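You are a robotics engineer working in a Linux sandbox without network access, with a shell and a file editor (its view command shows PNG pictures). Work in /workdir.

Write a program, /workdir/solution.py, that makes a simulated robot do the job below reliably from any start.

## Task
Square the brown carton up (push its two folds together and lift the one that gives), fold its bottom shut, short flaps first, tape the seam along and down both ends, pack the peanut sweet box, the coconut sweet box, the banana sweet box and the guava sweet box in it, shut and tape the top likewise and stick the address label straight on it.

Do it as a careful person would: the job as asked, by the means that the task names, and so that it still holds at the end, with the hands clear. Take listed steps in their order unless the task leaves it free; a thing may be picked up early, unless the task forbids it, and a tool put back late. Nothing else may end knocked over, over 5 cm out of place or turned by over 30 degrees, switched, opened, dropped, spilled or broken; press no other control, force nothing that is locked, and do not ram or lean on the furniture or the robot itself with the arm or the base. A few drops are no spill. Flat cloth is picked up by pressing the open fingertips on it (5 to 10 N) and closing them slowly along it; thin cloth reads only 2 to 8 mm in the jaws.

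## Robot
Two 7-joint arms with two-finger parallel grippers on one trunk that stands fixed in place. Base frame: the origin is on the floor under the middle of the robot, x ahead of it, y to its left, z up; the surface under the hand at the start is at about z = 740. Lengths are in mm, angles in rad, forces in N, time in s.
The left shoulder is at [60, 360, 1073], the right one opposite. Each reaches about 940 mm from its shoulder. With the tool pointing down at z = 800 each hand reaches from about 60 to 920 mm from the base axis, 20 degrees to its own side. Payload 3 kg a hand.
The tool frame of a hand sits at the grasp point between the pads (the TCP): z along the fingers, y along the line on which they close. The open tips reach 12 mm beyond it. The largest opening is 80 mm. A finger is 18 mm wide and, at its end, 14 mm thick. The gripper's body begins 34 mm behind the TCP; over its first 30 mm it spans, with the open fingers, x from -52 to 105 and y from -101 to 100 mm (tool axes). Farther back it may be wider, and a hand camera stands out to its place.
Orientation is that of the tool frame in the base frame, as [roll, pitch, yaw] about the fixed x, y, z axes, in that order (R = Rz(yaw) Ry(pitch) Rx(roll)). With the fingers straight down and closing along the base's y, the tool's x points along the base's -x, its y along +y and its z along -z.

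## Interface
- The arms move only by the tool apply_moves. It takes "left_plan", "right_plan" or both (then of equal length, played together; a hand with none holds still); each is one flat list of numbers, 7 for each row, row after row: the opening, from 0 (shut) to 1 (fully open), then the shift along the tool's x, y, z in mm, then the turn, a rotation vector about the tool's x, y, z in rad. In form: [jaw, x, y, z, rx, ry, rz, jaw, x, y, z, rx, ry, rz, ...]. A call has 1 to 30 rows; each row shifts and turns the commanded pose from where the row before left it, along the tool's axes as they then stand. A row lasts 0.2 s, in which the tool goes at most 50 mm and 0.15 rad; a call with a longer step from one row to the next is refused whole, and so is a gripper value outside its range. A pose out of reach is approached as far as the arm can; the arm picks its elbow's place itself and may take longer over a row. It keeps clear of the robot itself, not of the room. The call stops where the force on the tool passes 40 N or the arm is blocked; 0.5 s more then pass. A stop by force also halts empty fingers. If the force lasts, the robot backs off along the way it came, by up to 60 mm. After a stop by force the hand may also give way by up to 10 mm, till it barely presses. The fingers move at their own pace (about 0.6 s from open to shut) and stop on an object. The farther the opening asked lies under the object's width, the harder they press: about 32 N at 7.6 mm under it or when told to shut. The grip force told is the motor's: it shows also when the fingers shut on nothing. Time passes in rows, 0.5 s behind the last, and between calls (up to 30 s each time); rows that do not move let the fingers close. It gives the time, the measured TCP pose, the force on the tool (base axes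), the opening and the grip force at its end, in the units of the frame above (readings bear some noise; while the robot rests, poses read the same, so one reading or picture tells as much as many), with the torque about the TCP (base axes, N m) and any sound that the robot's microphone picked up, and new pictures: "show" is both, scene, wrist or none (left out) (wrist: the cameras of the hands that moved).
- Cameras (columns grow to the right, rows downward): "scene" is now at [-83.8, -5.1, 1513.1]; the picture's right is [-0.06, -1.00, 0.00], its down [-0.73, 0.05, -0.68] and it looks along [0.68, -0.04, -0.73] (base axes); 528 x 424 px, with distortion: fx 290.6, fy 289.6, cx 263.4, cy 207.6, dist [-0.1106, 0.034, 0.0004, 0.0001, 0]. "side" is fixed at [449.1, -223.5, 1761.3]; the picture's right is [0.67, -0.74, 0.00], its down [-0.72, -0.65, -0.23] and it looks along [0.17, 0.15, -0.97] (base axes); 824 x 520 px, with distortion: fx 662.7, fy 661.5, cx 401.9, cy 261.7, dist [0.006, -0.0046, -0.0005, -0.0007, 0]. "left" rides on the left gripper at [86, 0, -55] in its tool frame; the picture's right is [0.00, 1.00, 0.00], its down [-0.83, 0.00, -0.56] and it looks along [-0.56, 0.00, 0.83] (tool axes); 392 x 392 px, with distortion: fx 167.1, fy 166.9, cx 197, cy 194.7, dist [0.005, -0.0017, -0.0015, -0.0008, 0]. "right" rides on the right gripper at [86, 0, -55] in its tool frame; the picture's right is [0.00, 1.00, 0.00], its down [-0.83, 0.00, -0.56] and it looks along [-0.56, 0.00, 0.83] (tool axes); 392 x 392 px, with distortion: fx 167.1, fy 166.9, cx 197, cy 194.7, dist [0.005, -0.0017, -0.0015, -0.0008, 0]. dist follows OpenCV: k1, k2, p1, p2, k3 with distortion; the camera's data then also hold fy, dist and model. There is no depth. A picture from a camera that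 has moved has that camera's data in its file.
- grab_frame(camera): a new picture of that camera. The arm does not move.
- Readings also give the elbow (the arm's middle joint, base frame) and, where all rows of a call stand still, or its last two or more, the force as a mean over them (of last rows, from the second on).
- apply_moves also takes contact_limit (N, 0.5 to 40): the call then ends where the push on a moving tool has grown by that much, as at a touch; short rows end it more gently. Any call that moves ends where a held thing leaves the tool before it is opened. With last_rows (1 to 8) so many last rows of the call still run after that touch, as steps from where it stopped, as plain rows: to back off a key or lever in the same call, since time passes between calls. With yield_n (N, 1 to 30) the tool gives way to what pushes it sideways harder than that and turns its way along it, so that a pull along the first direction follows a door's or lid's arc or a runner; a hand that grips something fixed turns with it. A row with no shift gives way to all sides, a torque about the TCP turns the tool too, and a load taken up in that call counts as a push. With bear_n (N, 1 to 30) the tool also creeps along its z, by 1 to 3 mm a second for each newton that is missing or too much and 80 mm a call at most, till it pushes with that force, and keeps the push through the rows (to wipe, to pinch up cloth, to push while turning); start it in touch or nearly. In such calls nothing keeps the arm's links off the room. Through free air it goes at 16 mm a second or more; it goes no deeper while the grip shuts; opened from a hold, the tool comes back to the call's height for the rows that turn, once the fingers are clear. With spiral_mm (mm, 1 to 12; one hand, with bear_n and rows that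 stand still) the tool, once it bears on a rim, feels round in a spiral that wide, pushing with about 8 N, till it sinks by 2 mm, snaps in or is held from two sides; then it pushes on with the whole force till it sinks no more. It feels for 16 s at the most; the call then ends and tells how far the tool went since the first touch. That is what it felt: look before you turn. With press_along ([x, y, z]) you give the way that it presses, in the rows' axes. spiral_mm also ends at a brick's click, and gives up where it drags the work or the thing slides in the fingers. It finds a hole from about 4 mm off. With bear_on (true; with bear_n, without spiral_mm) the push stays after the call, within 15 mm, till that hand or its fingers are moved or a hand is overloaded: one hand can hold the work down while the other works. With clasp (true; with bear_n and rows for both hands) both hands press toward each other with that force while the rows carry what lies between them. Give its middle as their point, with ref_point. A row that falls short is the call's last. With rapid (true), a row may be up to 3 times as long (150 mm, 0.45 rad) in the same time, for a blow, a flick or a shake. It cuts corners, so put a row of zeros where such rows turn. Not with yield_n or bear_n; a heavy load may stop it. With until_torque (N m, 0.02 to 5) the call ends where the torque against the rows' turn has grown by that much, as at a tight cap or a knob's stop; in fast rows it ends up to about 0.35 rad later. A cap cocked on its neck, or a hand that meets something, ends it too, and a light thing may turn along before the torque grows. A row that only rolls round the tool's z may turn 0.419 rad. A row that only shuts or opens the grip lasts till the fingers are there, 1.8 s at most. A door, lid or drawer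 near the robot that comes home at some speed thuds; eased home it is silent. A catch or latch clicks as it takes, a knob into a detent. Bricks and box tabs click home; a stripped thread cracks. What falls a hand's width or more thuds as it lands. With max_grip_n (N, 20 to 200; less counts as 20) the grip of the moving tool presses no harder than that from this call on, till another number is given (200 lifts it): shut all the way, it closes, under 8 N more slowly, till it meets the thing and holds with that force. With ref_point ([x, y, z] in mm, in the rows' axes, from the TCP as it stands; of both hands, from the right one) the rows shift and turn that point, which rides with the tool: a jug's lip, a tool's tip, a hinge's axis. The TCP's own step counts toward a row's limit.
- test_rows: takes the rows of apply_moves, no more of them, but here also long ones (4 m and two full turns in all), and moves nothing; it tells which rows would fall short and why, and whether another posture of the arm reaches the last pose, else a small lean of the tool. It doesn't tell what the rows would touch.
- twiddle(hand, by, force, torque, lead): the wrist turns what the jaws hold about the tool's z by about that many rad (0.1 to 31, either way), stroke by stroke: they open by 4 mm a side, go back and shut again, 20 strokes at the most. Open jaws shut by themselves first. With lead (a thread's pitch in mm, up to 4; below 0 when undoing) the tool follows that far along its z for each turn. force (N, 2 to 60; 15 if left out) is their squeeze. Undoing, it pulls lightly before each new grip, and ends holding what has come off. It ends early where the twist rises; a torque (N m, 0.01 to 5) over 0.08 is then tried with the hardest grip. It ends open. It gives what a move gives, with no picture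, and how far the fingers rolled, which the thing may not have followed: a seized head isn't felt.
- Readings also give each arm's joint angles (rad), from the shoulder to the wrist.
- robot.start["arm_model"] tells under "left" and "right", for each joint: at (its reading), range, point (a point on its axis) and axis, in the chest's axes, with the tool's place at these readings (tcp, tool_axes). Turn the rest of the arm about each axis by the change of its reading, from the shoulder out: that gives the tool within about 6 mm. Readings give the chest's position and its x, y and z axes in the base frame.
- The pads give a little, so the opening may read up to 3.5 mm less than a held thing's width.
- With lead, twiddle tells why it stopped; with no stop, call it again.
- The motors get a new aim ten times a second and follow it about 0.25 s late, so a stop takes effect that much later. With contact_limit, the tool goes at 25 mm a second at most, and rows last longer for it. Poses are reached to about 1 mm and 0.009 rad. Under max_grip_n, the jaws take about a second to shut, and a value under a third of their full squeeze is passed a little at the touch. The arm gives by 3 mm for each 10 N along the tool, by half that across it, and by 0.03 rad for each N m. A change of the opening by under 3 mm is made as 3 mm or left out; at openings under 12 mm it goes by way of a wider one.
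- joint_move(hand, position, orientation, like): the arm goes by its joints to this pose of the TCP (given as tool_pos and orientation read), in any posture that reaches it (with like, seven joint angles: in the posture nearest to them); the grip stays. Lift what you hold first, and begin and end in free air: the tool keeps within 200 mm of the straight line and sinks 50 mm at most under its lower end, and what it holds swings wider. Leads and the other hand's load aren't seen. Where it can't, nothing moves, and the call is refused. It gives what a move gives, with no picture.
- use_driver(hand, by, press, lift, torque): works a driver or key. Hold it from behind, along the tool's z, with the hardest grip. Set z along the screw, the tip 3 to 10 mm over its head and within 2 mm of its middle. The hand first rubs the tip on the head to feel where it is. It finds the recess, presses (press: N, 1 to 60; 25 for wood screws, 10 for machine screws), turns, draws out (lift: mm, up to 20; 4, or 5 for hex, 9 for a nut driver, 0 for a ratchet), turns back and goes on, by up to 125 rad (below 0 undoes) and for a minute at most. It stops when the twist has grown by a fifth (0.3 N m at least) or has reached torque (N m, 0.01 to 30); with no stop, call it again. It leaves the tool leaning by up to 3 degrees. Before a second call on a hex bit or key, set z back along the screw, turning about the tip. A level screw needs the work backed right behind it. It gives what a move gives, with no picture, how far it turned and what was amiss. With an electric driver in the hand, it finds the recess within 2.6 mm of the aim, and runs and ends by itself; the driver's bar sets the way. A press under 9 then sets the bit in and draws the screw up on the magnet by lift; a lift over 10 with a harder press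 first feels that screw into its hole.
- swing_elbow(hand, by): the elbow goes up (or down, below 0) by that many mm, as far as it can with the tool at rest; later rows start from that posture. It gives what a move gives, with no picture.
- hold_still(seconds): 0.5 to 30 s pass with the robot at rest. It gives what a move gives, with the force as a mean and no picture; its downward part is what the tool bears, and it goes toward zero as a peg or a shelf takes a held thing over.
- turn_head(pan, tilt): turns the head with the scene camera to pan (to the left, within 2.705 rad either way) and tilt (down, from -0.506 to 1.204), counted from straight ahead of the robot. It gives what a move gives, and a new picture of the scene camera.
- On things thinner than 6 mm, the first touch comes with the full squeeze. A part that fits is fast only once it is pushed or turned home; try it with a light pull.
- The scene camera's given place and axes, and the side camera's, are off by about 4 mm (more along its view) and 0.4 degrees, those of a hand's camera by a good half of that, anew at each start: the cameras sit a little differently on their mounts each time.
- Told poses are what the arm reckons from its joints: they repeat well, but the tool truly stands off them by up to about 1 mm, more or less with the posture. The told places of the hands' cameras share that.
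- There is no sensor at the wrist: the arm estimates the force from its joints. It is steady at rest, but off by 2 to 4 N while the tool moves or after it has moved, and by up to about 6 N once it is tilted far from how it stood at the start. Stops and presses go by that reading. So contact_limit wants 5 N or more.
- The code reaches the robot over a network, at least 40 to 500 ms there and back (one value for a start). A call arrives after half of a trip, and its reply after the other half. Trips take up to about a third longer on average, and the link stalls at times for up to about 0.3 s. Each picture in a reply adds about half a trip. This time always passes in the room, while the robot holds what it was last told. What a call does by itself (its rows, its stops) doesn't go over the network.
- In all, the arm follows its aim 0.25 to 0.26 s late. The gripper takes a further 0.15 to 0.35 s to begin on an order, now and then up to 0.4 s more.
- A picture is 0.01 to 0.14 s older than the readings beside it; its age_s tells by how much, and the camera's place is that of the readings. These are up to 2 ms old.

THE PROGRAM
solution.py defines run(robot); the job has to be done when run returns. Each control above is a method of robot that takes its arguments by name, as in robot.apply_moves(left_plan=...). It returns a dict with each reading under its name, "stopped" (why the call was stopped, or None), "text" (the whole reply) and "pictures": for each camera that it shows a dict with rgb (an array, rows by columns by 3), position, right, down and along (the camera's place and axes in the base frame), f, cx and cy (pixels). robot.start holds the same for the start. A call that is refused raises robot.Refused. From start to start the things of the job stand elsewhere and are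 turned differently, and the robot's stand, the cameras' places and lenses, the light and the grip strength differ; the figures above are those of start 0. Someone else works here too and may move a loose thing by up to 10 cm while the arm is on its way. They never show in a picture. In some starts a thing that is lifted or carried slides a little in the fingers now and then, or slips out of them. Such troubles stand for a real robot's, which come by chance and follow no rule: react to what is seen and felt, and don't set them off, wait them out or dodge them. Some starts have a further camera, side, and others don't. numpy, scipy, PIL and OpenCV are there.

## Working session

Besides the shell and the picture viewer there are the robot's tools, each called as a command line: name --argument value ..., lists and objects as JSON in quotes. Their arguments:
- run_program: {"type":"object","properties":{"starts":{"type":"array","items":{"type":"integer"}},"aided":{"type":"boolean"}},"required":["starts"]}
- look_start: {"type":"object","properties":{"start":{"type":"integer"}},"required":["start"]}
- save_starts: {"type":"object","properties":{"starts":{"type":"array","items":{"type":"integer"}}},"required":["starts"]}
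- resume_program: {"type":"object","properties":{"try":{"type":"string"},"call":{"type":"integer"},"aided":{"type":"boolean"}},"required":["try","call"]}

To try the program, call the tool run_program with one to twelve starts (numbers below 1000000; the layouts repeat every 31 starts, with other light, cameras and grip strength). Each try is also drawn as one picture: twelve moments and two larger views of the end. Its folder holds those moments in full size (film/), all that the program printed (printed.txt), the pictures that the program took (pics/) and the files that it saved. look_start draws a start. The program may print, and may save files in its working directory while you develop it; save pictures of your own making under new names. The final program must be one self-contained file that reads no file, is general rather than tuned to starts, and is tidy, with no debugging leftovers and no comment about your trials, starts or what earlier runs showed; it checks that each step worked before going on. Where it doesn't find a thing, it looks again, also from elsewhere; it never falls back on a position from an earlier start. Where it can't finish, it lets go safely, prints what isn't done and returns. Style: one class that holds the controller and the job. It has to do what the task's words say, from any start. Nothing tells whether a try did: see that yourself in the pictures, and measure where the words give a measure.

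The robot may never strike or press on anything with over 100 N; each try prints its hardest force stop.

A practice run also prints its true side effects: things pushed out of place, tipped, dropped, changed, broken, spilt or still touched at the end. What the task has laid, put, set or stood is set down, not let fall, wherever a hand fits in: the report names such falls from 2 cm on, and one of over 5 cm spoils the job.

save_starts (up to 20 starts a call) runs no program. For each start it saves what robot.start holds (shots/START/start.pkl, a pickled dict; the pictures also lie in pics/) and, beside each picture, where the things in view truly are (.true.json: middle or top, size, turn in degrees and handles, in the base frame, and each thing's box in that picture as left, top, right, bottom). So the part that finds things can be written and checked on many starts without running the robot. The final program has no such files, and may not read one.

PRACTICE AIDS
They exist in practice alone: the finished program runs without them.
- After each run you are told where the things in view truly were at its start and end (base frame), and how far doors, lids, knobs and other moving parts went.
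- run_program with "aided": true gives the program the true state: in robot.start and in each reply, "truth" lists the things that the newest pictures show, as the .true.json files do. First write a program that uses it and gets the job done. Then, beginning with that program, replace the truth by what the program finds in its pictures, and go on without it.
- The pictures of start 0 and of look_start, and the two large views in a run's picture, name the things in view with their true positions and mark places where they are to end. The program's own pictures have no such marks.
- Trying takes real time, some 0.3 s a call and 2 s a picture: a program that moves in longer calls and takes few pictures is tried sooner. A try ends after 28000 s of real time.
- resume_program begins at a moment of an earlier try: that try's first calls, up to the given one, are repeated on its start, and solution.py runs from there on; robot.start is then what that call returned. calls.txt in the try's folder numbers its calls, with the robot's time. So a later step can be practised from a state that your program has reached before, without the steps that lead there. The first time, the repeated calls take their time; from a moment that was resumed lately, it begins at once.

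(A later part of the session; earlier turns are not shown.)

```bash
cd /workdir && cat src/a_head.py src/c_motion.py
```

```text
"""Square, close, tape, pack and label a carton with two arms.

Lengths are in mm, forces in N and angles in degrees; poses are 4 x 4 matrices in the base frame.
"""
from itertools import product
from types import SimpleNamespace

import cv2
import numpy as np
from scipy.ndimage import binary_erosion, binary_fill_holes
from scipy.optimize import minimize
from scipy.spatial.transform import Rotation

HANDS = ('left', 'right')
SIDE = {'left': 1, 'right': -1}
X, Y, UP = np.eye(3)
TABLE = 740.0

# The carton: half its inner length and width, the board, the flaps and their hinges' distance from its middle.
HALF_LENGTH, HALF_WIDTH, BOARD, FLAP = 105.0, 75.0, 3.5, 76.0
LONG_HINGE, SHORT_HINGE = 51.0, 47.0
LID = LONG_HINGE + BOARD / 2
FLAT = (360, 250, 8)

# Squaring up: the fingertips that lift the fold and press on the tube, and how far the carton slides to the right.
HOOK, THUMB, CARRY = np.array([-9, -40, 12]), np.array([-9, 40, 12]), 127

# The tape gun in its own frame: the roller's middle and radius, and where the handle is taken.
ROLLER, ROLLER_RADIUS, GUN_GRIP = np.array([141.4, -49.6, 0.0]), 12.3, (-40, -17.5, 7)
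GUN_HEIGHT = TABLE + 29

LABEL, FEEDER = (100, 64), (118, 120, 75)
SWEETS = {'peanut': (85, 52, 38), 'coconut': (80, 55, 34), 'banana': (88, 48, 30), 'guava': (75, 50, 36)}
PACKING_PITCH, ASIDE_PITCHES = {'peanut': -28, 'coconut': -28, 'banana': 0, 'guava': 0}, (0, 16)

# The boxes that the gun, the label on its feeder and the carton fill, in their own frames: middle and size.
PARTS = {'gun': {'gun': ((70, -30, 0), (168, 66, 58)), 'roll': ((37, 12, 0), (104, 104, 58)), 'handle': ((-85, -17.5, 0), (136, 24, 36))},
         'label': {'label': ((0, 0, 0), (*LABEL, 2)), 'feeder': ((33, 0, -FEEDER[2] / 2), FEEDER)},
         'flat': {'flat': ((0, 0, 4), FLAT)},
         'carton': {'carton': ((0, 0, 90), (225, 165, 180)), 'flaps': ((0, 0, 135), (215, 275, 65))}}

# Colours relative to the table's: the hues they lie between and their least strength.
COLOURS = {'card': (-72, -28, 0.24), 'tape': (-72, -30, 0.56), 'gun': (-20, 14, 0.5), 'peanut': (-92, -66, 0.7),
           'coconut': (125, 180, 0.28), 'banana': (-150, -98, 0.33), 'guava': (4, 40, 0.33),
           'cream': (-105, -70, 0.27), 'brown': (-70, -20, 0.55)}
BANDS = {'peanut': 'brown', 'coconut': 'white', 'banana': 'cream', 'guava': 'white'}

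# The hand's body, block, camera and wrist as boxes in the tool frame.
HAND_PARTS = [((-20, -102, -60), (20, 102, -35)), ((-30, -102, -105), (30, 102, -60)), ((-53, -16, -84), (-30, 16, -46)),
              ((30, -20, -83), (108, 20, -46)), ((-45, -45, -250), (45, 45, -115)), ((-20, -100, -160), (20, -45, -120))]


class Trouble(Exception):
    """A step did not work."""


class Slipped(Trouble):
    """A held thing left the fingers."""


def vec(*values):
    return np.array(values, float)


def first(entry):
    return entry[0]


def unit(v):
    return np.asarray(v, float) / np.linalg.norm(v)


def sin(degrees):
    return np.sin(np.radians(degrees))


def cos(degrees):
    return np.cos(np.radians(degrees))


def wrap(degrees, period=360):
    return (degrees + period / 2) % period - period / 2


def heading(v):
    return np.degrees(np.arctan2(v[1], v[0]))


def spin(axis, degrees):
    return cv2.Rodrigues(np.radians(degrees) * np.asarray(axis, float))[0]


def aim(z, x):
    """The orientation with this z axis and its x axis as near to x as can be."""
    z = unit(z)
    x = unit(x - z * (x @ z))
    return np.column_stack([x, np.cross(z, x), z])


def tool(yaw=0.0, pitch=0.0):
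    """The fingers pointing down and pitched toward the heading yaw, the camera behind them."""
    return spin(UP, yaw) @ spin(Y, -pitch) @ aim(-UP, -X)


def pose(point, orientation=np.eye(3)):
    frame = np.eye(4)
    frame[:3, :3], frame[:3, 3] = orientation, point
    return frame


def place(frame, points):
    return np.asarray(points, float) @ frame[:3, :3].T + frame[:3, 3]


def shift(frame, by):
    return pose(frame[:3, 3] + by, frame[:3, :3])


def turn_about(frame, point, axis, degrees):
    rotation = spin(axis, degrees)
    return pose(point + rotation @ (frame[:3, 3] - point), rotation @ frame[:3, :3])


def turn_between(a, b):
    return Rotation.from_matrix(a[:3, :3].T @ b[:3, :3]).as_rotvec()


def yaw_of(frame):
    """The heading of a tool's pose once its fingers are swung straight down."""
    swing = Rotation.align_vectors([-UP], [frame[:3, 2]])[0]
    return heading(swing.apply(-frame[:3, 0]))


def shoulder(hand):
    return vec(60, 360 * SIDE[hand], 1073)


def slack(hand, frame):
    """How much farther the arm could stretch in this pose of its tool."""
    back = shoulder(hand) - place(frame, (0, 0, -210))
    return 715 - np.linalg.norm(back - 88 * unit(back - frame[:3, 2] * (back @ frame[:3, 2])))


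def lattice(low, high, pitch=14):
    """Points spread over the faces of a box."""
    axes = [np.linspace(a, b, int(np.ceil((b - a) / pitch)) + 1) for a, b in zip(low, high)]
    points = np.stack(np.meshgrid(*axes), -1).reshape(-1, 3)
    return points[((points == low) | (points == high)).any(1)]


def footprint(frame, length, width):
    """Points that fill a rectangle on the table."""
    xs, ys = (np.linspace(-half, half, int(half // 14) + 2) for half in (length / 2, width / 2))
    return place(level(*frame[:2, 3], heading(frame[:3, 0]), TABLE + 10), [(x, y, 0) for x in xs for y in ys])


def finger_points(jaw):
    return vec(*[(x, side * (40 * jaw + y), z) for x in (-9, 0, 9) for side in (-1, 1)
                 for z, thickness in ((12, 14), (0, 16), (-12, 19), (-24, 24), (-35, 26)) for y in (0, thickness)])


def box_distance(points, frame, size):
    """How far the nearest of the points lies outside a box; below zero inside it."""
    beyond = np.abs((points - frame[:3, 3]) @ frame[:3, :3]) - np.divide(size, 2)
    return (np.linalg.norm(np.maximum(beyond, 0), axis=-1) + np.minimum(beyond.max(-1), 0)).min()


def parts_of(name, frame):
    """The boxes, as frame and size, that a thing fills at this place."""
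    parts = {name: ((0, 0, 0), SWEETS[name])} if name in SWEETS else PARTS[name]
    return {part: (frame @ pose(middle), size) for part, (middle, size) in parts.items()}


def touching(orientation, point, normal, gap=0.0):
    """The tool's pose in which the fingertips just meet, at this point, a face with this outward normal."""
    tips = vec(*[(x, y, 12) for x in (-9, 9) for y in (-13 - gap / 2, 13 + gap / 2)]) @ orientation.T
    depth = tips @ normal
    return pose(point - tips[depth < depth.min() + 1.5].mean(0), orientation)


def on_flap(hinge, inward, angle, radius):
    """A point on the outer face of a flap that is folded inward by angle, and that face's normal."""
    normal = sin(angle) * UP - cos(angle) * inward
    return hinge + radius * (cos(angle) * UP + sin(angle) * inward) + BOARD / 2 * normal, normal


def look_pose(point, yaw, lean, distance):
    """The tool's pose in which its camera sees point, clear of the fingers, along a line that leans toward yaw."""
    orientation = tool(yaw, lean - 12)
    return pose(point - distance * tool(yaw, lean)[:, 2] - orientation @ vec(86, 0, -55), orientation)


def gun_frame(roller, down, travel):
    """The gun's frame with its roller at this point, pointing along down and taping along travel."""
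    y = -aim(down, travel)[:, 0]
    axes = np.column_stack([unit(down), y, np.cross(unit(down), y)])
    return pose(roller - axes @ ROLLER, axes)


class CartonPacker:
    """The controller and the job."""

    def __init__(self, robot):
        self.robot = robot
        self.reading = {}
        self.heard = []
        self.take(robot.start)
        self.target = {hand: self.measured(hand) for hand in HANDS}
        self.jaw = {hand: 1.0 for hand in HANDS}
        self.hand_points = np.vstack([lattice(*part) for part in HAND_PARTS])
        self.load = {hand: np.empty((0, 3)) for hand in HANDS}
        self.things = {}
        self.greys = {}
        self.mounts = {hand: [] for hand in HANDS}
        self.places = {}
        self.loose = list(SWEETS)
        self.edge = 500.0

    # ---------------------------------------------------------------- moving

    def take(self, reply):
        self.reading.update(reply)
        if reply.get('heard'):
            self.heard += [sound.strip() for sound in str(reply['heard']).split(',')]
        return reply

    def measured(self, hand):
        turn = Rotation.from_euler('xyz', self.reading[hand + '_orientation'])
        return pose(self.reading[hand + '_tool_pos'], turn.as_matrix())

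    def force(self, hand):
        return np.array(self.reading[hand + '_contact_force'])

    def gap(self, hand):
        return self.reading[hand + '_finger_gap']

    def clearance(self, hand, frame, jaw, spare=(), things=None):
        """The least distance from the hand and its load to the things on the table, and the nearest thing."""
        body = place(frame, self.hand_points)
        points = np.vstack([body, place(frame, finger_points(jaw)), place(frame, self.load[hand])])
        distances = [(box_distance(points, *box), name) for name, box in (things or self.things).items() if name not in spare]
        return min(distances + [(body[:, 2].min() - TABLE, 'table')])

    def interpolate(self, ways, step, turn):
        """Cuts ways of poses or (pose, opening) pairs, played together, into rows of (pose, opening).

        The rows are short wherever a hand is low enough to meet something.
        """
        now = {hand: (self.target[hand], self.jaw[hand]) for hand in ways}
        rows = {hand: [] for hand in ways}
        for index in range(max(map(len, ways.values()))):
            legs = {}
            for hand, way in ways.items():
                entry = way[min(index, len(way) - 1)]
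                goal, jaw = entry if isinstance(entry, tuple) else (entry, now[hand][1])
                start = now[hand][0]
                goal = start if goal is None else goal
                legs[hand] = (start, goal[:3, 3] - start[:3, 3], turn_between(start, goal), jaw)
                now[hand] = (goal, jaw)
            length = max(np.linalg.norm(leg[1]) for leg in legs.values())
            angle = max(np.degrees(np.linalg.norm(leg[2])) for leg in legs.values())
            part, height = 0.0, min(leg[0][2, 3] for leg in legs.values())
            while part < 1 - 1e-9:
                short = min(step, np.interp(height - TABLE, [95, 140], [10, step]))
                part += (1 - part) / np.ceil((1 - part) * max(length / short, angle / turn, 1) - 1e-6)
                for hand, (start, travel, rotation, jaw) in legs.items():
                    turned = start[:3, :3] @ cv2.Rodrigues(rotation * part)[0]
                    rows[hand].append((pose(start[:3, 3] + travel * part, turned), jaw))
                height = min(sequence[-1][0][2, 3] for sequence in rows.values())
        return rows

    def plans(self, rows):
        plans = {}
        for hand, sequence in rows.items():
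            before, numbers = self.target[hand], []
            for frame, jaw in sequence:
                travel = before[:3, :3].T @ (frame[:3, 3] - before[:3, 3])
                numbers += [jaw, *travel, *turn_between(before, frame)]
                before = frame
            plans[hand + '_plan'] = [float(number) for number in numbers]
        return plans

    @staticmethod
    def ways(left, right):
        given = {'left': left, 'right': right}
        return {hand: way if isinstance(way, list) else [way] for hand, way in given.items() if way is not None}

    def falls_short(self, plans):
        text = self.robot.test_rows(**plans)['text']
        return text if 'fall short' in text else None

    def reachable(self, left=None, right=None):
        rows = self.interpolate(self.ways(left, right), 2000, 100)
        return not self.falls_short(self.plans(rows))

    def move(self, left=None, right=None, step=45.0, turn=8.0, spare=(), **options):
        """Takes the hands along their ways; tells whether they went on to the end.

        Only the things named in spare may be touched.
        """
        rows = self.interpolate(self.ways(left, right), step, turn)
        for hand, sequence in rows.items():
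            least = min(1, self.clearance(hand, self.target[hand], self.jaw[hand], spare)[0] - 1)
            distance, name = min(self.clearance(hand, *row, spare) for row in sequence)
            if distance < least:
                raise Trouble(f'the {hand} hand would meet the {name}')
        for index in range(0, len(next(iter(rows.values()))), 30):
            batch = {hand: sequence[index:index + 30] for hand, sequence in rows.items()}
            plans = self.plans(batch)
            short = self.falls_short(plans)
            if short:
                raise Trouble('out of reach: ' + short)
            reply = self.take(self.robot.apply_moves(**plans, **options))
            for hand, sequence in batch.items():
                self.target[hand], self.jaw[hand] = sequence[-1]
            if reply['stopped']:
                self.target.update({hand: self.measured(hand) for hand in batch})
                if 'contact_limit' in options:
                    return False
                raise (Slipped if 'left the tool' in reply['stopped'] else Trouble)(reply['stopped'])
        return True

    def way_to(self, hand, goal, jaw=None, height=1020.0):
        """A way up, across and down to goal on which the wrist stays within its range."""
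        start = self.target[hand]
        ends = [shift(frame, max(0, height - frame[2, 3]) * UP) for frame in (start, goal)]
        ends = [shift(end, max(0, 15 - slack(hand, end)) * unit((shoulder(hand) - end[:3, 3]) * (1, 1, 0))) for end in ends]
        yaws = [wrap(yaw_of(frame) + 45) - 45 for frame in (start, goal)]
        parts = np.linspace(0, 1, int(abs(yaws[1] - yaws[0]) // 100) + 2)[1:-1]
        between = [pose((1 - p) * ends[0][:3, 3] + p * ends[1][:3, 3], tool(np.interp(p, [0, 1], yaws))) for p in parts]
        return [ends[0], *between, (ends[1], self.jaw[hand] if jaw is None else jaw), goal]

    def nudge(self, hand, by, **options):
        return self.move(**{hand: shift(self.target[hand], by)}, **options)

    def grip(self, hand, jaw, **options):
        self.move(**{hand: [(None, jaw)] * 3}, **options)
        return self.gap(hand)

    def let_go(self, hand):
        """Opens the fingers a little and raises the hand."""
        self.load[hand] = np.empty((0, 3))
        self.grip(hand, min(1, self.gap(hand) / 80 + 0.2), spare=self.things)
        self.nudge(hand, max(0, 960 - self.target[hand][2, 3]) * UP, spare=self.things)

    def persist(self, action, *arguments):
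        """Does something, and again when the thing has slipped from the fingers."""
        for _ in range(3):
            try:
                return action(*arguments)
            except Slipped as slip:
                print('SLIP', action.__name__, arguments, slip)
                for hand in HANDS:
                    self.let_go(hand)
        return action(*arguments)

    def wait(self, seconds):
        self.take(self.robot.hold_still(seconds=seconds))

    def picture(self, camera):
        return self.take(self.robot.grab_frame(camera=camera))['pictures'][camera]

    def park(self, *hands):
        """Raises the hands, takes them to their own sides and sets the arms in their usual posture."""
        self.move(**{hand: self.way_to(hand, pose((430, 400 * SIDE[hand] - 60, 1060), tool())) for hand in hands})
        for hand in hands:
            usual = vec(0.15 * SIDE[hand] - 0.15, -0.5, 0, 2.6, 0, 1.05, 0.15 * SIDE[hand] - 0.15)
            if np.abs(self.reading[hand + '_joint angles'] - usual).max() > 0.5:
                self.take(self.robot.joint_move(hand=hand, position=self.target[hand][:3, 3].tolist(),
                                                orientation=[np.pi, 0.0, np.pi], like=usual.tolist()))
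```

```bash
cd /workdir && cat src/a_see.py src/d_look.py
```

```text
def ramp(value, middle, width):
    return np.clip((value - middle) / width + 0.5, 0, 1)


def corners(size, middle=(0, 0, 0)):
    return vec(*[(x, y, z) for x in (-0.5, 0.5) for y in (-0.5, 0.5) for z in (-0.5, 0.5)]) * size + middle


def level(x, y, yaw, z=TABLE):
    return pose((x, y, z), spin(UP, yaw))


def project(view, points):
    """The pixels of points and their depths."""
    image = points @ view.matrix[:, :3].T + view.matrix[:, 3]
    return image[..., :2] / np.maximum(image[..., 2:], 15), image[..., 2]


def from_above(view, image, xs, ys, z):
    """An image of the view redrawn on a level grid, rows along x and columns along y."""
    grid = np.stack(np.broadcast_arrays(xs[:, None], ys[None], z), -1)
    return cv2.remap(np.float32(image * view.seen), np.float32(project(view, grid)[0]), None, cv2.INTER_LINEAR)


def in_sight(view, shape):
    """The share of a shape's corners that the view shows."""
    columns, rows = np.int32(project(view, np.vstack(shape))[0]).T
    inside = (columns >= 0) & (columns < view.seen.shape[1]) & (rows >= 0) & (rows < view.seen.shape[0])
    return view.seen[rows[inside], columns[inside]].sum() / len(rows)


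def colour(view, name):
    """How much each pixel shows the named colour, from 0 to 1."""
    if name == 'white':
        return ramp(view.light, 0.42, 0.25) * (1 - ramp(view.strength, 0.4, 0.15))
    if name in ('dark', 'black'):
        return 1 - ramp(view.light, -0.4 if name == 'dark' else -0.6, 0.25)
    if name == 'table':
        return (1 - ramp(view.strength, 0.09, 0.05)) * (1 - ramp(np.abs(view.light), 0.4, 0.15))
    low, high, least = COLOURS[name]
    return ramp(view.hue, low, 6) * (1 - ramp(view.hue, high, 6)) * ramp(view.strength, least, 0.6 * least)


def evidence(view, names):
    """From 1 where a pixel shows one of the colours to -1 where it shows none; 0 where it is hidden."""
    shown = np.max([colour(view, name) for name in names], 0)
    shown = cv2.morphologyEx(shown, cv2.MORPH_CLOSE, np.ones((3, 3), np.uint8))
    if 'card' in names:
        shown = np.maximum(shown, binary_erosion(binary_fill_holes(shown > 0.5)))
    return (2 * shown - 1) * view.seen


def outline_score(views, names, shapes, margin):
    """A function that tells how well a shape (convex sets of points) near these shapes matches the colours, up to 1."""
    around = np.vstack([part + margin * way for shape in shapes for part in shape for way in (X, -X, Y, -Y)])
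    crops = []
    for view in views:
        pixels = project(view, around)[0]
        low, high = np.clip([pixels.min(0) - 3, pixels.max(0) + 4], 0, view.seen.shape[::-1]).astype(int)
        if (high - low).min() > 4:
            zoom = int(np.clip(420 // (high - low).max(), 1, 4))
            crop = evidence(view, names)[low[1]:high[1], low[0]:high[0]]
            crops.append((view, low - 0.5 + 0.5 / zoom, zoom, cv2.resize(np.float32(crop), None, fx=zoom, fy=zoom)))

    def covered(shape):
        for view, origin, zoom, crop in crops:
            mask = np.zeros(crop.shape, np.uint8)
            for part in shape:
                pixels = (project(view, part)[0] - origin) * zoom * 16
                cv2.fillConvexPoly(mask, cv2.convexHull(np.int32(np.round(pixels))), 1, shift=4)
            yield cv2.mean(crop, mask)[0], cv2.countNonZero(mask) / zoom ** 2

    area = max(30, sum(count for _, count in covered(shapes[0])))
    return lambda shape: sum(mean * count for mean, count in covered(shape)) / area


def fit(views, names, shape, starts, steps, margin=35):
    """The numbers with which shape best matches the colours, searched from the best starts, and the match."""
    starts, steps = np.array(starts, float), np.array(steps, float)
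    score = outline_score(views, names, [shape(*start) for start in starts], margin)

    def improve(numbers, scale):
        simplex = np.vstack([numbers / steps, numbers / steps + scale * np.eye(len(steps))])
        options = {'initial_simplex': simplex, 'xatol': 0.03 * scale, 'fatol': 1, 'maxfev': 70 * len(steps)}
        found = minimize(lambda scaled: -score(shape(*scaled * steps)), simplex[0], method='Nelder-Mead', options=options)
        return found.x * steps, -found.fun

    starts = sorted(starts, key=lambda start: -score(shape(*start)))[:3]
    best = max((improve(start, 1) for start in starts), key=lambda found: found[1])[0]
    best = improve(improve(best, -0.6)[0], 0.3)[0]
    return best, outline_score(views, names, [shape(*best)], 5)(shape(*best))


def box_shape(size, z):
    return lambda x, y, yaw: [place(level(x, y, yaw, z), corners(size))]


def gun_shape(x, y, yaw):
    """The red parts of the lying tape gun: its handle and the hub of its roll."""
    hub = vec(*[(35.5 + 35 * cos(angle), 11 + 35 * sin(angle), 26) for angle in range(0, 360, 20)])
    return [place(level(x, y, yaw, GUN_HEIGHT), part) for part in (corners((127, 20, 26), (-87.5, -17, 0)), hub)]


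def tube_shape(x, y, yaw, angle):
    """The carton lying open on a long wall, its short walls at angle to the table."""
    lean = HALF_WIDTH * cos(angle)
    section = [(side * (HALF_LENGTH + BOARD) + top * lean, BOARD + (top + 1) * HALF_WIDTH * sin(angle) + top * BOARD)
               for side in (-1, 1) for top in (-1, 1)]
    return [place(level(x, y, yaw), [(along, end * (LONG_HINGE + FLAP), z) for along, z in section for end in (-1, 1)])]


def carton_shape(height):
    """The standing carton with its middle at this height and its upper flaps folded inward by their angles."""
    outer = vec(HALF_LENGTH + BOARD, HALF_WIDTH + BOARD, 0)
    body = corners(2 * outer + (height - TABLE + LONG_HINGE) * UP, (TABLE - height + LONG_HINGE) / 2 * UP)

    def shape(x, y, yaw, left=90, right=90, near=90, far=90):
        parts = [body]
        for outward, angle, hinge in ((Y, left, LONG_HINGE), (-Y, right, LONG_HINGE), (-X, near, SHORT_HINGE), (X, far, SHORT_HINGE)):
            root = outward * (outer - BOARD / 2) + hinge * UP
            edge = np.cross(UP, outward) * (outer - BOARD - 1)
            angle = min(angle, 90)
            tip, normal = FLAP * (cos(angle) * UP - sin(angle) * outward), sin(angle) * UP + cos(angle) * outward
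            parts.append(root + tip / 2 + corners((1, 2, BOARD)) @ vec(tip, edge, normal))
        frame = level(x, y, yaw, height)
        return [place(frame, part) for part in parts]

    return shape



    # ---------------------------------------------------------------- seeing

    def view(self, camera):
        """A new picture, freed of distortion, with its colours taken relative to the table's."""
        picture = self.picture(camera)
        lens = vec((picture['f'], 0, picture['cx'] - 0.5), (0, picture['fy'], picture['cy'] - 0.5), (0, 0, 1))
        axes, position = vec(picture['right'], picture['down'], picture['along']), vec(*picture['position'])
        if camera in HANDS:
            position += self.measured(camera)[:3, :3] @ self.mount(camera)
        view = SimpleNamespace(matrix=lens @ np.column_stack([axes, -axes @ position]), position=position, focal=picture['f'])
        image = cv2.undistort(np.float32(picture['rgb']) + 4, lens, vec(*picture.get('dist', [0] * 5)))
        view.seen = cv2.erode(np.uint8(image.min(2) > 3.9), np.ones((3, 3), np.uint8))
        self.hide_arms(view)
        logs = np.log(np.maximum(image, 4))
        logs = logs - self.table_colour(camera, view, logs)
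        red, blue = logs[..., 0] - logs[..., 1], logs[..., 2] - logs[..., 1]
        view.hue, view.strength = np.degrees(np.arctan2(blue, red)), np.hypot(red, blue)
        view.light = logs.max(2)
        return view

    def calibrate(self, hand, view):
        """Learns from the black pads of the open fingers how the hand's camera sits on its mount."""
        frame, view = self.measured(hand), SimpleNamespace(**vars(view))
        pads = [corners((17, 8.5, 19), (1.5, side * (self.gap(hand) / 2 + 3.8), -0.7)) for side in (-1, 1)]
        view.seen = np.ones_like(view.seen)
        view.seen[int(project(view, place(frame, (9, 0, -9)))[0][1]):] = 0
        offset, match = fit([view], ['black'], lambda *by: [place(frame, pad - by) for pad in pads], [(0, 0, 0)], (2, 2, 2), 15)
        if match > 0.2 and np.abs(offset).max() < 11:
            self.mounts[hand].append(self.mount(hand) + offset)

    def mount(self, hand):
        return np.median(self.mounts[hand] or [(0, 0, 0)], 0)

    def hide_arms(self, view):
        for hand in HANDS:
            frame, elbow = self.measured(hand), vec(*self.reading[hand + '_elbow'])
            body = place(frame, self.hand_points)
            arm = np.vstack([np.linspace(place(frame, (0, 0, -230)), elbow, 14), np.linspace(elbow, shoulder(hand), 8)])
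            groups = ((body[np.linalg.norm(body - view.position, axis=1) > 50], 9), (arm, 80),
                      (place(frame, finger_points(self.gap(hand) / 80)), 7))
            for points, radius in groups:
                for pixel, depth in zip(*project(view, points)):
                    if depth > 2 * radius:
                        cv2.circle(view.seen, np.int32(pixel).tolist(), int(view.focal * radius / depth + 1), 0, -1)

    def table_colour(self, camera, view, logs):
        """The logarithm of the table's colour in this picture."""
        xs, ys = np.arange(self.edge + 20, self.edge + 450, 8), np.arange(-700, 300, 8.0)
        samples = np.stack([from_above(view, image, xs, ys, TABLE).ravel() for image in (*logs.transpose(2, 0, 1), 1)], 1)
        samples = samples[samples[:, 3] > 0.999, :3]
        table = self.greys.get(camera, np.log([100.0, 103.0, 108.0]))
        for reach in (0.2, 0.12, 0.08):
            tint = samples - table
            near = np.ptp(tint, axis=1) < reach
            if near.sum() > 100:
                table = np.median(samples[near], 0)
        self.greys[camera] = table
        return np.float32(table)

    def find_surroundings(self, view):
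        """Finds the table's front and left edges and the foot of the poster."""
        def step(profile):
            return np.argmax(np.convolve(profile, [1] * 10 + [-1] * 10, 'valid')) + 10

        table = colour(view, 'table')
        xs, ys = np.arange(160, 680, 4.0), np.arange(-300, 300, 8.0)
        self.edge = xs[step(from_above(view, table, xs, ys, TABLE - 25).mean(1))]
        xs, ys = self.edge + np.arange(40, 400, 8.0), np.arange(720, 200, -4.0)
        self.left_edge = ys[step(from_above(view, table, xs, ys, TABLE).mean(0))]
        xs, ys = self.edge + np.arange(350, 700, 4.0), np.arange(-500, -120, 8.0)
        white = from_above(view, colour(view, 'white'), xs, ys, TABLE).mean(1)
        foot = xs[np.argmax(white > 0.2)] if white.max() > 0.2 else xs[-1]
        board = pose((foot - 25, -280, TABLE), spin(Y, 24))
        self.things['poster'] = (shift(board, board[:3, :3] @ (40, 0, 150)), (80, 680, 310))

    def brightest(self, views, name, z, size, near):
        """The place on the table, or within 140 mm of the point near, with the most of a thing's colour."""
        xs, ys = np.arange(self.edge, self.things['poster'][0][0, 3] - (140 if name == 'label' else 60), 5.0), np.arange(-850, 560, 5.0)

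        def share(view, shade):
            return cv2.GaussianBlur(from_above(view, colour(view, shade), xs, ys, z), None, size / 15)

        if name == 'label':
            heat = np.max([np.minimum(share(view, 'white'), share(view, 'dark')) for view in views], 0)
        else:
            heat = np.max([share(view, name) for view in views], 0)
        if near is not None:
            heat *= np.hypot(xs[:, None] - near[0], ys - near[1]) < 140
        row, column = np.unravel_index(heat.argmax(), heat.shape)
        return vec(xs[row], ys[column])

    def recognise(self, name, views, near=None):
        """Looks for a thing that lies on the table; notes its place and tells whether it was there."""
        spots = [(0, 0, 0)]
        if name in SWEETS:
            z = TABLE + SWEETS[name][2] / 2
            colours, shape, yaws = [name, BANDS[name]], box_shape(SWEETS[name], z), range(0, 180, 30)
            spot = self.brightest(views, name, z + 10, 70, near)
        elif name == 'label':
            z = TABLE + FEEDER[2]
            colours, shape, yaws = ['white'], box_shape((*LABEL, 0), z), (-30, 0, 30)
            spot = self.brightest(views, name, z, 100, near)
        elif name == 'gun':
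            z, spots = GUN_HEIGHT, [(35, 12, 0), (-45, -15, 0), (-85, -17, 0)]
            colours, shape, yaws = ['gun'], gun_shape, range(0, 360, 15)
            spot = self.brightest(views, name, z + 15, 120, near)
        else:
            z = TABLE
            colours, shape, yaws = ['card'], box_shape(FLAT, z + 5), range(0, 180, 15)
            spot = self.brightest(views, 'card', z, 300, near)
        starts = [(*(spot - (spin(UP, yaw) @ own)[:2]), yaw) for yaw in yaws for own in spots]
        (x, y, yaw), match = fit(views, colours, shape, starts, (8, 8, 8))
        self.match = match
        if match < 0.4 or max(in_sight(view, shape(x, y, yaw)) for view in views) < 0.7:
            return False
        frame = level(x, y, wrap(yaw, 180) if name == 'label' else yaw, z)
        if name == 'flat':
            frame = max((frame, level(x, y, yaw + 180)), key=lambda turned: self.slot_depth(views, turned))
        self.note_place(name, frame)
        return True

    def note_place(self, name, frame):
        self.places[name] = frame
        self.things.update(parts_of(name, frame))

    def forget(self, name):
        """Takes a thing that is being worked on off the list of those to keep clear of."""
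        for part in PARTS.get(name, [name]):
            self.things.pop(part, None)

    @staticmethod
    def slot_depth(views, flat):
        """How dark the flat carton is where the slots beside its upper short panel should be."""
        slots = vec(*[[(x, side * y, 11) for side in (-1, 1) for y in range(60, 120, 4)] for x in range(-40, -19, 2)])
        pixels = [np.float32(project(view, place(flat, slots))[0]) for view in views]
        return -sum(cv2.remap(view.light, at, None, cv2.INTER_LINEAR).mean(1).min() for view, at in zip(views, pixels))

    def look_at(self, hand, point, distance=340):
        """A view of point from above."""
        yaw = np.clip(heading(point - shoulder(hand)), -45, 45)
        poses = [look_pose(point, yaw, lean, distance) for lean in (12, 20, 28, 36, 44)]
        goal = max(poses, key=lambda frame: min(slack(hand, frame), 25))
        self.move(**{hand: self.way_to(hand, shift(goal, max(0, 1020 - goal[2, 3]) * UP), 1.0)})
        view = self.view(hand)
        self.calibrate(hand, view)
        return view

    def overviews(self):
        """Yields views of the whole table: first from the head, then from the hands."""
        self.move(**{hand: self.way_to(hand, pose((380, 560 * SIDE[hand], 1100), tool())) for hand in HANDS})
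        for pan, tilt in ((-0.15, 0.8), (0.2, 0.9), (-0.5, 0.9)):
            self.take(self.robot.turn_head(pan=pan, tilt=tilt))
            yield self.view('scene')
        for hand, y in (('left', 300), ('left', 0), ('right', -550), ('right', -250)):
            for ahead in (100, 300):
                view = self.look_at(hand, vec(self.edge + ahead, y, TABLE), 420)
                self.park(hand)
                yield view

    def search(self, names):
        missing = list(names)
        for view in self.overviews():
            missing = [name for name in missing if not self.recognise(name, [view])]
            if not missing:
                return
        raise Trouble('not found: ' + ', '.join(missing))

    def find(self, name):
        """Looks closely at a thing on the table, and at the boxes around it, and gives its frame."""
        hand = 'right' if name in ('flat', 'gun') else 'left'
        for _ in range(4):
            before = self.places[name][:3, 3]
            view = self.look_at(hand, before, 400 if name == 'flat' else 340)
            for other in self.loose:
                if other != name and in_sight(view, [place(self.places[other], corners(SWEETS[other]))]) == 1:
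                    self.recognise(other, [view], self.places[other][:3, 3])
            if not self.recognise(name, [view], before):
                self.search([name])
            elif np.linalg.norm(self.places[name][:3, 3] - before) < 60:
                return self.places[name]
        raise Trouble(f'the {name} cannot be seen clearly')

    def still_there(self, name, hand):
        """Tells from the hand that hovers over a thing whether it lies where it was last seen."""
        before = self.places[name]
        seen = self.recognise(name, [self.view(hand)], before[:3, 3])
        return seen and np.linalg.norm(self.places[name][:3, 3] - before[:3, 3]) < 6

    def survey(self):
        view = next(self.overviews())
        self.find_surroundings(view)
        self.find_surroundings(self.view('scene'))
        self.search(['flat', 'gun', 'label', *SWEETS])
        for name in ('gun', 'flat'):
            self.find(name)
        self.park('right')
        for name in (*SWEETS, 'label'):
            self.find(name)

    def carton_views(self, hands):
        """Views of the carton from its sides, with the other things blanked out."""
        middle = vec(*self.centre[:2], 840)
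        self.move(**{hand: self.way_to(hand, look_pose(middle, -70 * SIDE[hand], 46, 430), height=1050) for hand in hands})
        views = [self.view(hand) for hand in hands]
        for view in views:
            for name in {'roll', 'gun', 'peanut'} & set(self.things):
                frame, size = self.things[name]
                pixels, depths = project(view, place(frame, corners(size)))
                if depths.min() > 100:
                    cv2.fillConvexPoly(view.seen, cv2.convexHull(np.int32(pixels)), 0)
        return views

    def fit_carton(self, hands, shape, yaw, angles):
        """Fits a shape of the carton around its last place; gives its heading and angles."""
        for _ in range(3):
            views = self.carton_views(hands)
            starts = [(self.centre[0] + x, self.centre[1] + y, yaw, *angles) for x in (0, -70, 70) for y in (0, -70, 70)]
            (x, y, yaw, *found), match = fit(views, ['card'], shape, starts, (6, 6, 3, *[10] * len(angles)))
            moved, self.centre = np.hypot(x - self.centre[0], y - self.centre[1]), vec(x, y, self.centre[2])
            self.match = match
            if match > 0.6 and moved < 60:
                return yaw, found
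        raise Trouble('the carton does not stand as it should')

    def find_carton(self, *hands):
        """Finds the standing carton and gives the angles of its upper flaps."""
        yaw, angles = self.fit_carton(hands or HANDS, carton_shape(self.centre[2]), heading(self.along), self.flaps)
        self.along = spin(UP, yaw) @ X
        return angles
```

```bash
cd /workdir && cat src/d_square.py src/e_flaps.py
```

```text
    # ---------------------------------------------------------------- squaring the carton up

    def room(self, points):
        """How far the points stay from the feeder, the gun and the poster."""
        return min(box_distance(points, *box) for name, box in self.things.items() if name not in (*SWEETS, 'flat'))

    def in_the_way(self, points):
        return [name for name in self.loose if box_distance(points, self.places[name], SWEETS[name]) < 8]

    def choose_spots(self):
        """Settles where the carton stands and where it is squared up: in reach, and with few boxes in the way."""
        def merit(points, spare_reach, cleared=()):
            return min(self.room(points), spare_reach, 20) - 4 * len(set(self.in_the_way(points)) - set(cleared))

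        def low(frame):
            points = place(frame, self.hand_points)
            return points[points[:, 2] < TABLE + FEEDER[2] + 20]

        def standing(x, y):
            self.centre = vec(x, y, 0)
            palms = [low(self.palm(hand, quarter, angle, away, 8 * (angle > 0))) for hand in HANDS
                     for quarter in (0, 1) for angle in (0, 30, 60, 90) for away in (-5, 14)]
            points = np.vstack([footprint(level(x, y, 0), 240, 190), footprint(level(x, y, 0), 190, 250), *palms])
            return merit(points, 815 - np.hypot(x - 5, y - 360)) - abs(x - max(560, self.edge + 110)) / 20, (x, y), points

        def lying(x, y):
            flat = level(x, y, -90)
            _, left, right, opened = self.squaring_poses(flat)
            pairs = [(left(-118, 1), right(270, 4)), *map(opened, (35, 42, 50, 58, 65, 95))]
            poses = [entry for pair in pairs for entry in zip(HANDS, pair)] + [('left', shift(pairs[-1][0], 25 * Y))]
            tube = vec(x, y + HALF_WIDTH - CARRY)
            stops = [tube, np.maximum(tube, (575, -260)), self.spot]
            points = np.vstack([footprint(shift(flat, -10 * Y), 440, 260), *[low(frame) for _, frame in poses],
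                                *[footprint(level(*at, 0), 260, 240) for a, b in zip(stops, stops[1:]) for at in np.linspace(a, b, 3)]])
            effort = np.linalg.norm(flat[:2, 3] - self.places['flat'][:2, 3]) / 50 + 6 * (x < 560)
            return merit(points, min(slack(*entry) for entry in poses), self.in_the_way(standing_points)) - effort, flat, stops[1], points

        self.along, least = X, max(505, self.edge + 85)
        _, self.spot, standing_points = max((standing(x, y) for x in least + np.arange(0, 61, 15) for y in range(-270, -59, 15)), key=first)
        xs = np.arange(max(440, self.edge + 85), max(600, self.edge + 161), 25)
        _, self.flat_spot, self.tube_spot, points = max((lying(x, y) for x in xs for y in range(-380, -119, 20)), key=first)
        self.reserved = np.vstack([points, standing_points])
        print('spots', self.flat_spot[:2, 3], self.spot, self.room(points), self.room(standing_points), self.in_the_way(self.reserved))

    def flat_way(self, start, goal):
        """The frames along which the flat carton slides to goal, clear of the feeder, the gun and the poster."""
        outline = lattice(vec(-184, -127, 5), vec(184, 127, 5.1), 30)
        outline = outline[(np.abs(outline[:, :2]) == (184, 127)).any(1) & (outline[:, 2] == 5)]
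        yaw, turn = heading(start[:3, 0]), wrap(heading(goal[:3, 0]) - heading(start[:3, 0]))
        ends = vec((*start[:2, 3], yaw), (*goal[:2, 3], yaw + turn))

        def frames(stops):
            return [level(*numbers) for a, b in zip(stops, stops[1:])
                    for numbers in np.linspace(a, b, int(np.abs((b - a) / (20, 20, 6)).max()) + 2)[1:]]

        def merit(way):
            points = np.vstack([place(frame, outline) for frame in way[1:]])
            return min(self.room(points), 15) - len(way) / 5

        middle = ends.mean(0)
        vias = [(x, y) for x in middle[0] + np.arange(-120, 121, 40) for y in middle[1] + np.arange(-120, 121, 40) if x > self.edge + 50]
        stops = [[ends[0], vec(*via, yaw + a * turn), vec(*via, yaw + b * turn), ends[1]]
                 for via in vias for a, b in ((0, 1), (0, 0), (1, 1), (0.5, 0.5))]
        return max(([start, *frames(way)] for way in [ends, *stops]), key=merit)

    def drag(self, way, height):
        """Presses the right fingertips on the middle of the carton and slides it along the table by these frames."""
        self.forget('flat')
        turn = wrap(heading(way[-1][:3, 0]) - heading(way[0][:3, 0]))
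        touch = np.linalg.inv(way[0]) @ pose(way[0][:3, 3] + (height + 12) * UP, tool(-turn / 2 - abs(turn) / 4))
        self.move(right=self.way_to('right', shift(way[0] @ touch, 25 * UP), 1.0))
        self.move(right=shift(way[0] @ touch, -4 * UP), step=3)
        print('press', self.force('right'))
        way = [*way[1:], way[-1] @ pose((0, 0, 0), spin(UP, 0.08 * turn + np.clip(0.6 * turn, -4, 4)))]
        self.move(right=[shift(frame @ touch, -4 * UP) for frame in way], step=10, turn=4)
        print('slid', self.force('right'))
        self.nudge('right', 60 * UP)

    def lay_flat(self):
        """Slides the flat carton to where it is squared, with its bottom flaps toward the robot."""
        for _ in range(8):
            flat = self.find('flat')
            way = self.flat_way(flat, self.flat_spot)
            swept = np.vstack([self.reserved, *[footprint(frame, 370, 260) for frame in way[2::2]]])
            self.needed = np.vstack([swept, footprint(flat, 370, 260)])
            awkward = [name for name in SWEETS if name in self.in_the_way(swept) or self.later_room(name, self.places[name]) < 5]
            if awkward:
                self.clear_boxes(awkward)
            elif np.linalg.norm(flat[:2, 3] - self.flat_spot[:2, 3]) < 12 and abs(wrap(heading(flat[:3, 0]) + 90)) < 4:
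                self.forget('flat')
                return flat
            else:
                self.drag(way, 9)
                self.note_place('flat', way[-1])
        raise Trouble('the flat carton does not slide')

    def squaring_poses(self, flat):
        """Functions that give the hands' poses for squaring up the flat carton, in the frame of its lower long wall."""
        frame, yaw, wall = shift(flat, -HALF_WIDTH * flat[:3, 0]), heading(flat[:3, 0]), 2 * HALF_WIDTH

        def left(x, z, pitch=0.0):
            orientation = tool(yaw, pitch)
            return pose(place(frame, (x, 0, z + 18 * sin(pitch))) - orientation @ (-9, 0, 12), orientation)

        def right(x, z, tilt=15, finger=HOOK):
            orientation = spin(frame[:3, 0], -tilt) @ tool(yaw + 135)
            return pose(place(frame, (x, 20 if finger is HOOK else -36, z)) - orientation @ finger, orientation)

        def opened(angle):
            """Both hands with the short walls at angle; the left one keeps its body off the rising wall."""
            squeeze, carry = np.interp(angle, [10, 25, 40], [14, 1, 0]), np.interp(angle, [25, 65], [0, CARRY])
            pitch = np.interp(angle, [35, 65], [0, 22])
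            body = place(np.linalg.inv(frame) @ left(-HALF_LENGTH, 1, pitch), self.hand_points)
            body = body[body[:, 2] < wall]
            depth = ((body[:, 0] + HALF_LENGTH) * sin(angle) - (body[:, 2] - BOARD) * cos(angle) + BOARD).max() / sin(angle)
            return (left(-HALF_LENGTH - max(0, depth) * (angle > 45) + squeeze + carry, np.interp(angle, [15, 25], [1, 3]), pitch),
                    right(HALF_LENGTH + wall * cos(angle) + BOARD * sin(angle) - squeeze + carry, max(4, wall * sin(angle) - 5)))

        return frame, left, right, opened

    def square_up(self):
        """Pushes the folds together, lifts the right one, and bends the open tube past square so that it stays."""
        frame, left, right, opened = self.squaring_poses(self.lay_flat())
        wall = 2 * HALF_WIDTH

        def both(angles, step):
            lefts, rights = zip(*map(opened, angles))
            self.move(left=list(lefts), right=list(rights), step=step)
            print(angles[-1], self.force('left'), self.force('right'))

        self.move(left=self.way_to('left', left(-115, 25), 0.75), right=self.way_to('right', right(267, 25), 1.0))
        self.move(left=left(-115, 1), right=right(267, 4), step=6)
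        self.move(left=left(-91, 0.5), right=right(241, 4), step=3)
        print('squeeze', self.force('left'), self.force('right'))
        self.move(right=[opened(5)[1], opened(10)[1]], step=2)
        both((15, 20, 25), 4)
        both(range(30, 96, 5), 10)
        x = place(np.linalg.inv(frame) @ self.target['right'], THUMB)[0]
        self.move(right=right(x, 151.5, 8, THUMB), step=3, turn=3)
        self.note('pressed')
        self.move(left=[shift(self.target['left'], -out * frame[:3, 0] + up * UP) for out, up in ((15, 0), (60, 60), (160, 200))])
        self.move(right=right(x, 152, -4, THUMB), turn=4)

        def top(angle, lead, depth):
            return right(x + wall * (cos(angle) - cos(92)) - lead, 2 * BOARD + wall * sin(angle) - depth, -4, THUMB)

        self.move(right=[top(a, np.interp(a, [90, 105], [0, 4]), np.interp(a, [100, 134], [5, 1])) for a in np.linspace(92, 134, 8)], step=16)
        self.note('over')
        self.wait(20)
        self.move(right=[top(angle, 0, 0) for angle in np.linspace(134, 88, 8)] + [top(88, 0, -40)], step=16)
        self.centre = place(frame, (CARRY, 0, HALF_WIDTH + BOARD))
        self.tube_yaw = heading(frame[:3, 0])

    def find_tube(self):
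        self.tube_yaw, (angle,) = self.fit_carton(HANDS, tube_shape, self.tube_yaw, [85])
        print('tube', self.centre, self.tube_yaw, angle, self.match)
        return level(*self.centre[:2], self.tube_yaw, self.centre[2]), angle

    @staticmethod
    def pinch(frame, hinge, inward):
        """The pose in which the right hand pinches a long flap; hinge and the way toward it are given in frame."""
        return frame @ pose(hinge - 66 * inward, aim(cos(25) * inward + sin(25) * X, cos(25) * X - sin(25) * inward))

    def stand_up(self):
        """Takes the lying tube by its upper bottom flap and stands it on its top flaps, its length pointing ahead."""
        for attempt in range(3):
            tube, angle = self.find_tube()
            self.park(*HANDS)
            grasp = self.pinch(tube, vec(HALF_WIDTH * cos(angle), -LONG_HINGE, HALF_WIDTH * sin(angle) + 1.5), cos(22) * Y - sin(22) * UP)
            ready = shift(grasp, -28 * tube[:3, 1])
            approach = [*self.way_to('right', shift(ready, 45 * UP), 1.0), ready, grasp]
            tipping = [shift(turn_about(grasp, self.centre, -tube[:3, 0], turn), np.interp(turn, [0, 15, 45], [0, 45, 75]) * UP)
                       for turn in (5, 10, 15, 30, 45, 60, 70)]
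            if self.reachable(right=approach + tipping):
                break
            goal = level(self.tube_spot[0] + 15 * attempt, self.tube_spot[1] + 15 * attempt, -90)
            self.drag([level(*tube[:2, 3], self.tube_yaw), goal], 2 * BOARD + 2 * HALF_WIDTH * sin(angle))
            self.centre[:2] = goal[:2, 3]
        self.note('lying')
        self.move(right=approach[:-2])
        self.move(right=approach[-2:], step=20)
        print('gap', self.grip('right', 0, max_grip_n=200))
        self.move(right=tipping, step=15, turn=4)
        self.note('hanging')
        self.centre, self.along, self.flaps = vec(*self.spot, TABLE + LONG_HINGE + FLAP), X, [0, 0, 0, 0]
        standing = level(*self.spot, 180, self.centre[2])
        down = shift(self.pinch(standing, vec(0, HALF_WIDTH + BOARD / 2, LONG_HINGE), -UP), -10 * X)
        self.move(right=[shift(turn_about(down, self.centre, UP, turn), 20 * UP) for turn in (60, 30, 0)], step=20, turn=5)
        self.note('above')
        self.move(right=shift(down, 5 * UP), step=4)
        self.grip('right', 0.5)
        self.move(right=self.target['right'] @ pose((0, 0, -70)))

    # ---------------------------------------------------------------- flaps and tape

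    def fold_short_flaps(self):
        self.find_carton()
        outward = {'left': -self.along, 'right': self.along}

        def push(hand, angle, back=0):
            hinge = self.centre + (HALF_LENGTH + BOARD / 2) * outward[hand] + SHORT_HINGE * UP
            point, normal = on_flap(hinge, -outward[hand], angle, np.interp(angle, [0, 55, 85], [62, 55, 42]))
            lean = 25 if hand == 'left' else np.interp(angle, [0, 20, 80], [2, 8, 20])
            return touching(tool(heading(-outward[hand]), lean), point + back * normal, normal)

        aside = -130 * np.cross(UP, self.along) + 50 * UP
        self.move(right=pose(self.centre + (60, -200, 250), tool(90)))
        self.move(**{h: [(shift(push(h, 0, 20), 90 * UP if h == 'left' else aside), 0.0), push(h, 0, 20)] for h in HANDS})
        self.move(**{h: push(h, 0, 6) for h in HANDS}, step=15)
        self.move(**{h: [push(h, angle) for angle in range(0, 106, 15)] for h in HANDS}, step=6)
        self.note('shorts')
        self.wait(12)
        self.move(**{h: [push(h, 80), push(h, 60), push(h, 45, 10), shift(push(h, 45, 10), 70 * UP)] for h in HANDS}, step=20)
        self.move(left=shift(self.target['left'], 200 * Y), right=pose(self.centre + (30, -200, 250), tool(90)))
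        self.flaps[2:] = 63, 63

    def fold_long_flaps(self):
        """The right hand keeps the short flaps down until the left long flap lies over them."""
        self.find_carton()
        across = np.cross(UP, self.along)

        def push(hand, angle, back=0):
            outward = SIDE[hand] * across
            hinge = self.centre + (HALF_WIDTH + BOARD / 2) * outward + LONG_HINGE * UP
            point, normal = on_flap(hinge, -outward, angle, np.interp(angle, [0, 25, 50, 80], [66, 64, 58, 50]))
            return touching(tool(heading(-outward), 35), point + back * normal, normal, 48)

        def come(hand, back):
            ready = shift(push(hand, -60), back * SIDE[hand] * across)
            self.move(**{hand: [(shift(ready, 90 * UP), 0.6), ready]})

        holder = pose(self.centre - 44 * across + (SHORT_HINGE - 2) * UP, tool(heading(across)))
        self.move(right=[(shift(holder, 150 * UP), 1.0), shift(holder, 70 * UP)])
        self.move(right=holder, step=8)
        self.note('holder')
        come('left', 22)
        self.move(left=[push('left', angle) for angle in range(-60, 51, 10)], step=6)
        self.note('left 50')
        self.move(right=shift(holder, 140 * UP))
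        self.note('holder out')
        come('right', 42)
        self.move(right=[push('right', angle) for angle in range(-60, 51, 10)], step=6)
        self.note('right 50')
        self.move(**{h: [push(h, angle) for angle in (60, 70, 80, 92)] for h in HANDS}, step=5)
        self.note('both')
        self.wait(8)
        self.move(**{h: [push(h, 70), push(h, 50), push(h, 35), shift(push(h, 35), 80 * UP)] for h in HANDS}, step=15)
        self.flaps = [53, 53, 90, 90]

    def hold_seam(self):
        """The left hand presses both long flaps shut near the robot's end of the seam."""
        hold = touching(tool(heading(self.along), 10), self.centre - 65 * self.along + LID * UP, UP, 80)
        self.park('right')
        self.move(left=[(shift(hold, 130 * UP), 1.0), shift(hold, 70 * UP)])
        self.move(left=shift(hold, 8 * UP), step=8)
        self.grip('left', 0.3)
        self.move(left=shift(hold, -7 * UP), step=3)

    def grip_gun(self, in_gun):
        self.move(right=self.way_to('right', shift(self.gun @ in_gun, 45 * UP), 0.6))
        self.recognise('gun', [self.view('right')], self.gun[:3, 3])
        self.move(right=self.gun @ in_gun, step=10, spare=PARTS['gun'])
        self.grip('right', 0, max_grip_n=200, spare=PARTS['gun'])
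        self.forget('gun')

    def release_gun(self):
        self.grip('right', 0.6)
        self.nudge('right', 60 * UP)
        self.note_place('gun', self.gun)

    def shift_gun(self, goal):
        """Slides the lying gun with the fingers leaning forward, in which pose they reach farther."""
        in_gun = pose(GUN_GRIP, tool(0, 15))
        self.grip_gun(in_gun)
        self.move(right=goal @ in_gun, step=10)
        self.gun = goal
        self.release_gun()

    def take_gun(self):
        self.gun = self.gun_home = self.find('gun')
        self.in_gun = pose(GUN_GRIP, tool(0, np.interp(self.centre[0], [505, 545], [-20, -10])))
        missing = 25 - slack('right', self.gun @ self.in_gun)
        if missing > 0:
            self.shift_gun(shift(self.gun, 1.2 * missing * unit((shoulder('right') - self.gun[:3, 3]) * (1, 1, 0))))
        self.grip_gun(self.in_gun)
        way = self.gun_way()
        self.move(right=way[1:-1], step=20, turn=4)
        self.feel_roller()
        self.move(right=way[-1])
        self.gun_note('up')

    def feel_roller(self):
        """Sets the roller on the table to learn how far the gun stands out of the fingers."""
        def height(frame):
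            return place(frame @ np.linalg.inv(self.in_gun), ROLLER)[2] - ROLLER_RADIUS - TABLE

        before = self.force('right')[2]
        self.nudge('right', (6 - height(self.target['right'])) * UP)
        while self.force('right')[2] - before < 5:
            if height(self.target['right']) < -15:
                raise Trouble('the tape gun is not in the hand')
            self.nudge('right', -3 * UP, step=2)
            print('  feel', height(self.target['right']), height(self.measured('right')), self.force('right')[2] - before)
        self.in_gun = shift(self.in_gun, -height(self.measured('right')) * X)

    def gun_way(self):
        """Stands the gun up beside the carton. Its nose stays on the table, or it would droop in the fingers."""
        upright = gun_frame(vec(max(600, self.edge + 50), min(self.centre[1] - 200, -420), 0), -UP, -X)
        rim = ROLLER + vec(*[(ROLLER_RADIUS * cos(a), ROLLER_RADIUS * sin(a), z) for a in range(0, 360, 15) for z in (-29, 27)])
        way = []
        for part in np.linspace(0, 1, 10):
            orientation = self.gun[:3, :3] @ cv2.Rodrigues(part * turn_between(self.gun, upright))[0]
            roller = (1 - part) * place(self.gun, ROLLER) + part * place(upright, ROLLER)
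            frame = pose(roller - orientation @ ROLLER, orientation)
            rise = TABLE + np.interp(part, [0, 0.1, 0.7, 1], [0, 0.5, 1.5, 30]) - place(frame, rim)[:, 2].min()
            way.append(shift(frame, rise * UP) @ self.in_gun)
        return way + [shift(way[-1], (self.centre[2] - TABLE + 50) * UP)]

    def put_gun_back(self):
        way = self.gun_way()[::-1]
        self.move(right=way[:2])
        self.move(right=way[2:], step=20, turn=4)
        self.gun_note('down')
        self.release_gun()
        if np.linalg.norm(self.gun[:3, 3] - self.gun_home[:3, 3]) > 15:
            self.gun = self.find('gun')
            self.shift_gun(self.gun_home)
        self.park('right')

    def run_tape(self, ex=0, ez=0):
        """Rolls the tape up the far end, along the seam toward the robot and down the near end.

        The roller is aimed a few mm inside the card, and less so at the two edges, where it would jam.
        """
        across, end = np.cross(UP, self.along), HALF_LENGTH + BOARD

        def at(along, up, tilt):
            roller = self.centre + (along + ex) * self.along + (LID + up + ez) * UP
            down, travel = -sin(tilt) * self.along - cos(tilt) * UP, sin(tilt) * UP - cos(tilt) * self.along
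            return gun_frame(roller, down, travel) @ self.in_gun

        def go(*stages, step=5):
            self.move(right=[at(*stage) for stage in stages], step=step)
            print(stages[-1], np.round(place(self.measured('right') @ np.linalg.inv(self.in_gun), ROLLER) - self.centre - LID * UP, 1), self.force('right'), self.gap('right'), self.heard[self.told:]); self.told = len(self.heard)

        go((end + 35, 50, 0), (end + 25, -48, 0), step=30)
        go((end + 14, -48, 0), (end + 3, -44, 0), step=3)
        go((end + 3, 3, 0))
        go((end + 2, 10, 0), (end - 2, 12, 0), step=3)
        go((end - 12, 9.5, 0), (end - 22, 7.5, 0), (45, 7.5, 0))
        side = touching(tool(heading(-across), 30), self.centre + 58 * across + LID * UP, UP, 80)
        lifted = shift(self.target['left'], 40 * UP)
        self.move(left=[lifted, shift(lifted, 120 * across), (shift(side, 40 * across + 40 * UP), 1.0), shift(side, 8 * UP)])
        self.move(left=shift(side, -9 * UP), step=3)
        go((-30, 7, -15), (-end, 6, -45))
        go((-end - 10, 5, -48), (-end - 11, -1, -50), step=3)
        go((-end - 7, -9, -50), (-end - 4, -16, -50), step=3)
        go((-end - 4, -48, -50))
        go((-end - 25, -48, -50))
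        self.move(right=[at(-end - 28, 10, -45), at(-end, 90, -30)], left=[shift(side, 40 * UP), shift(side, 150 * across + 100 * UP)], step=25)
        self.note('off')

    def tape(self):
        self.find_carton()
        self.hold_seam()
        self.flaps = [90] * 4
        self.find_carton('right')
        self.take_gun()
        self.run_tape()
        self.park('left')
        self.put_gun_back()
```

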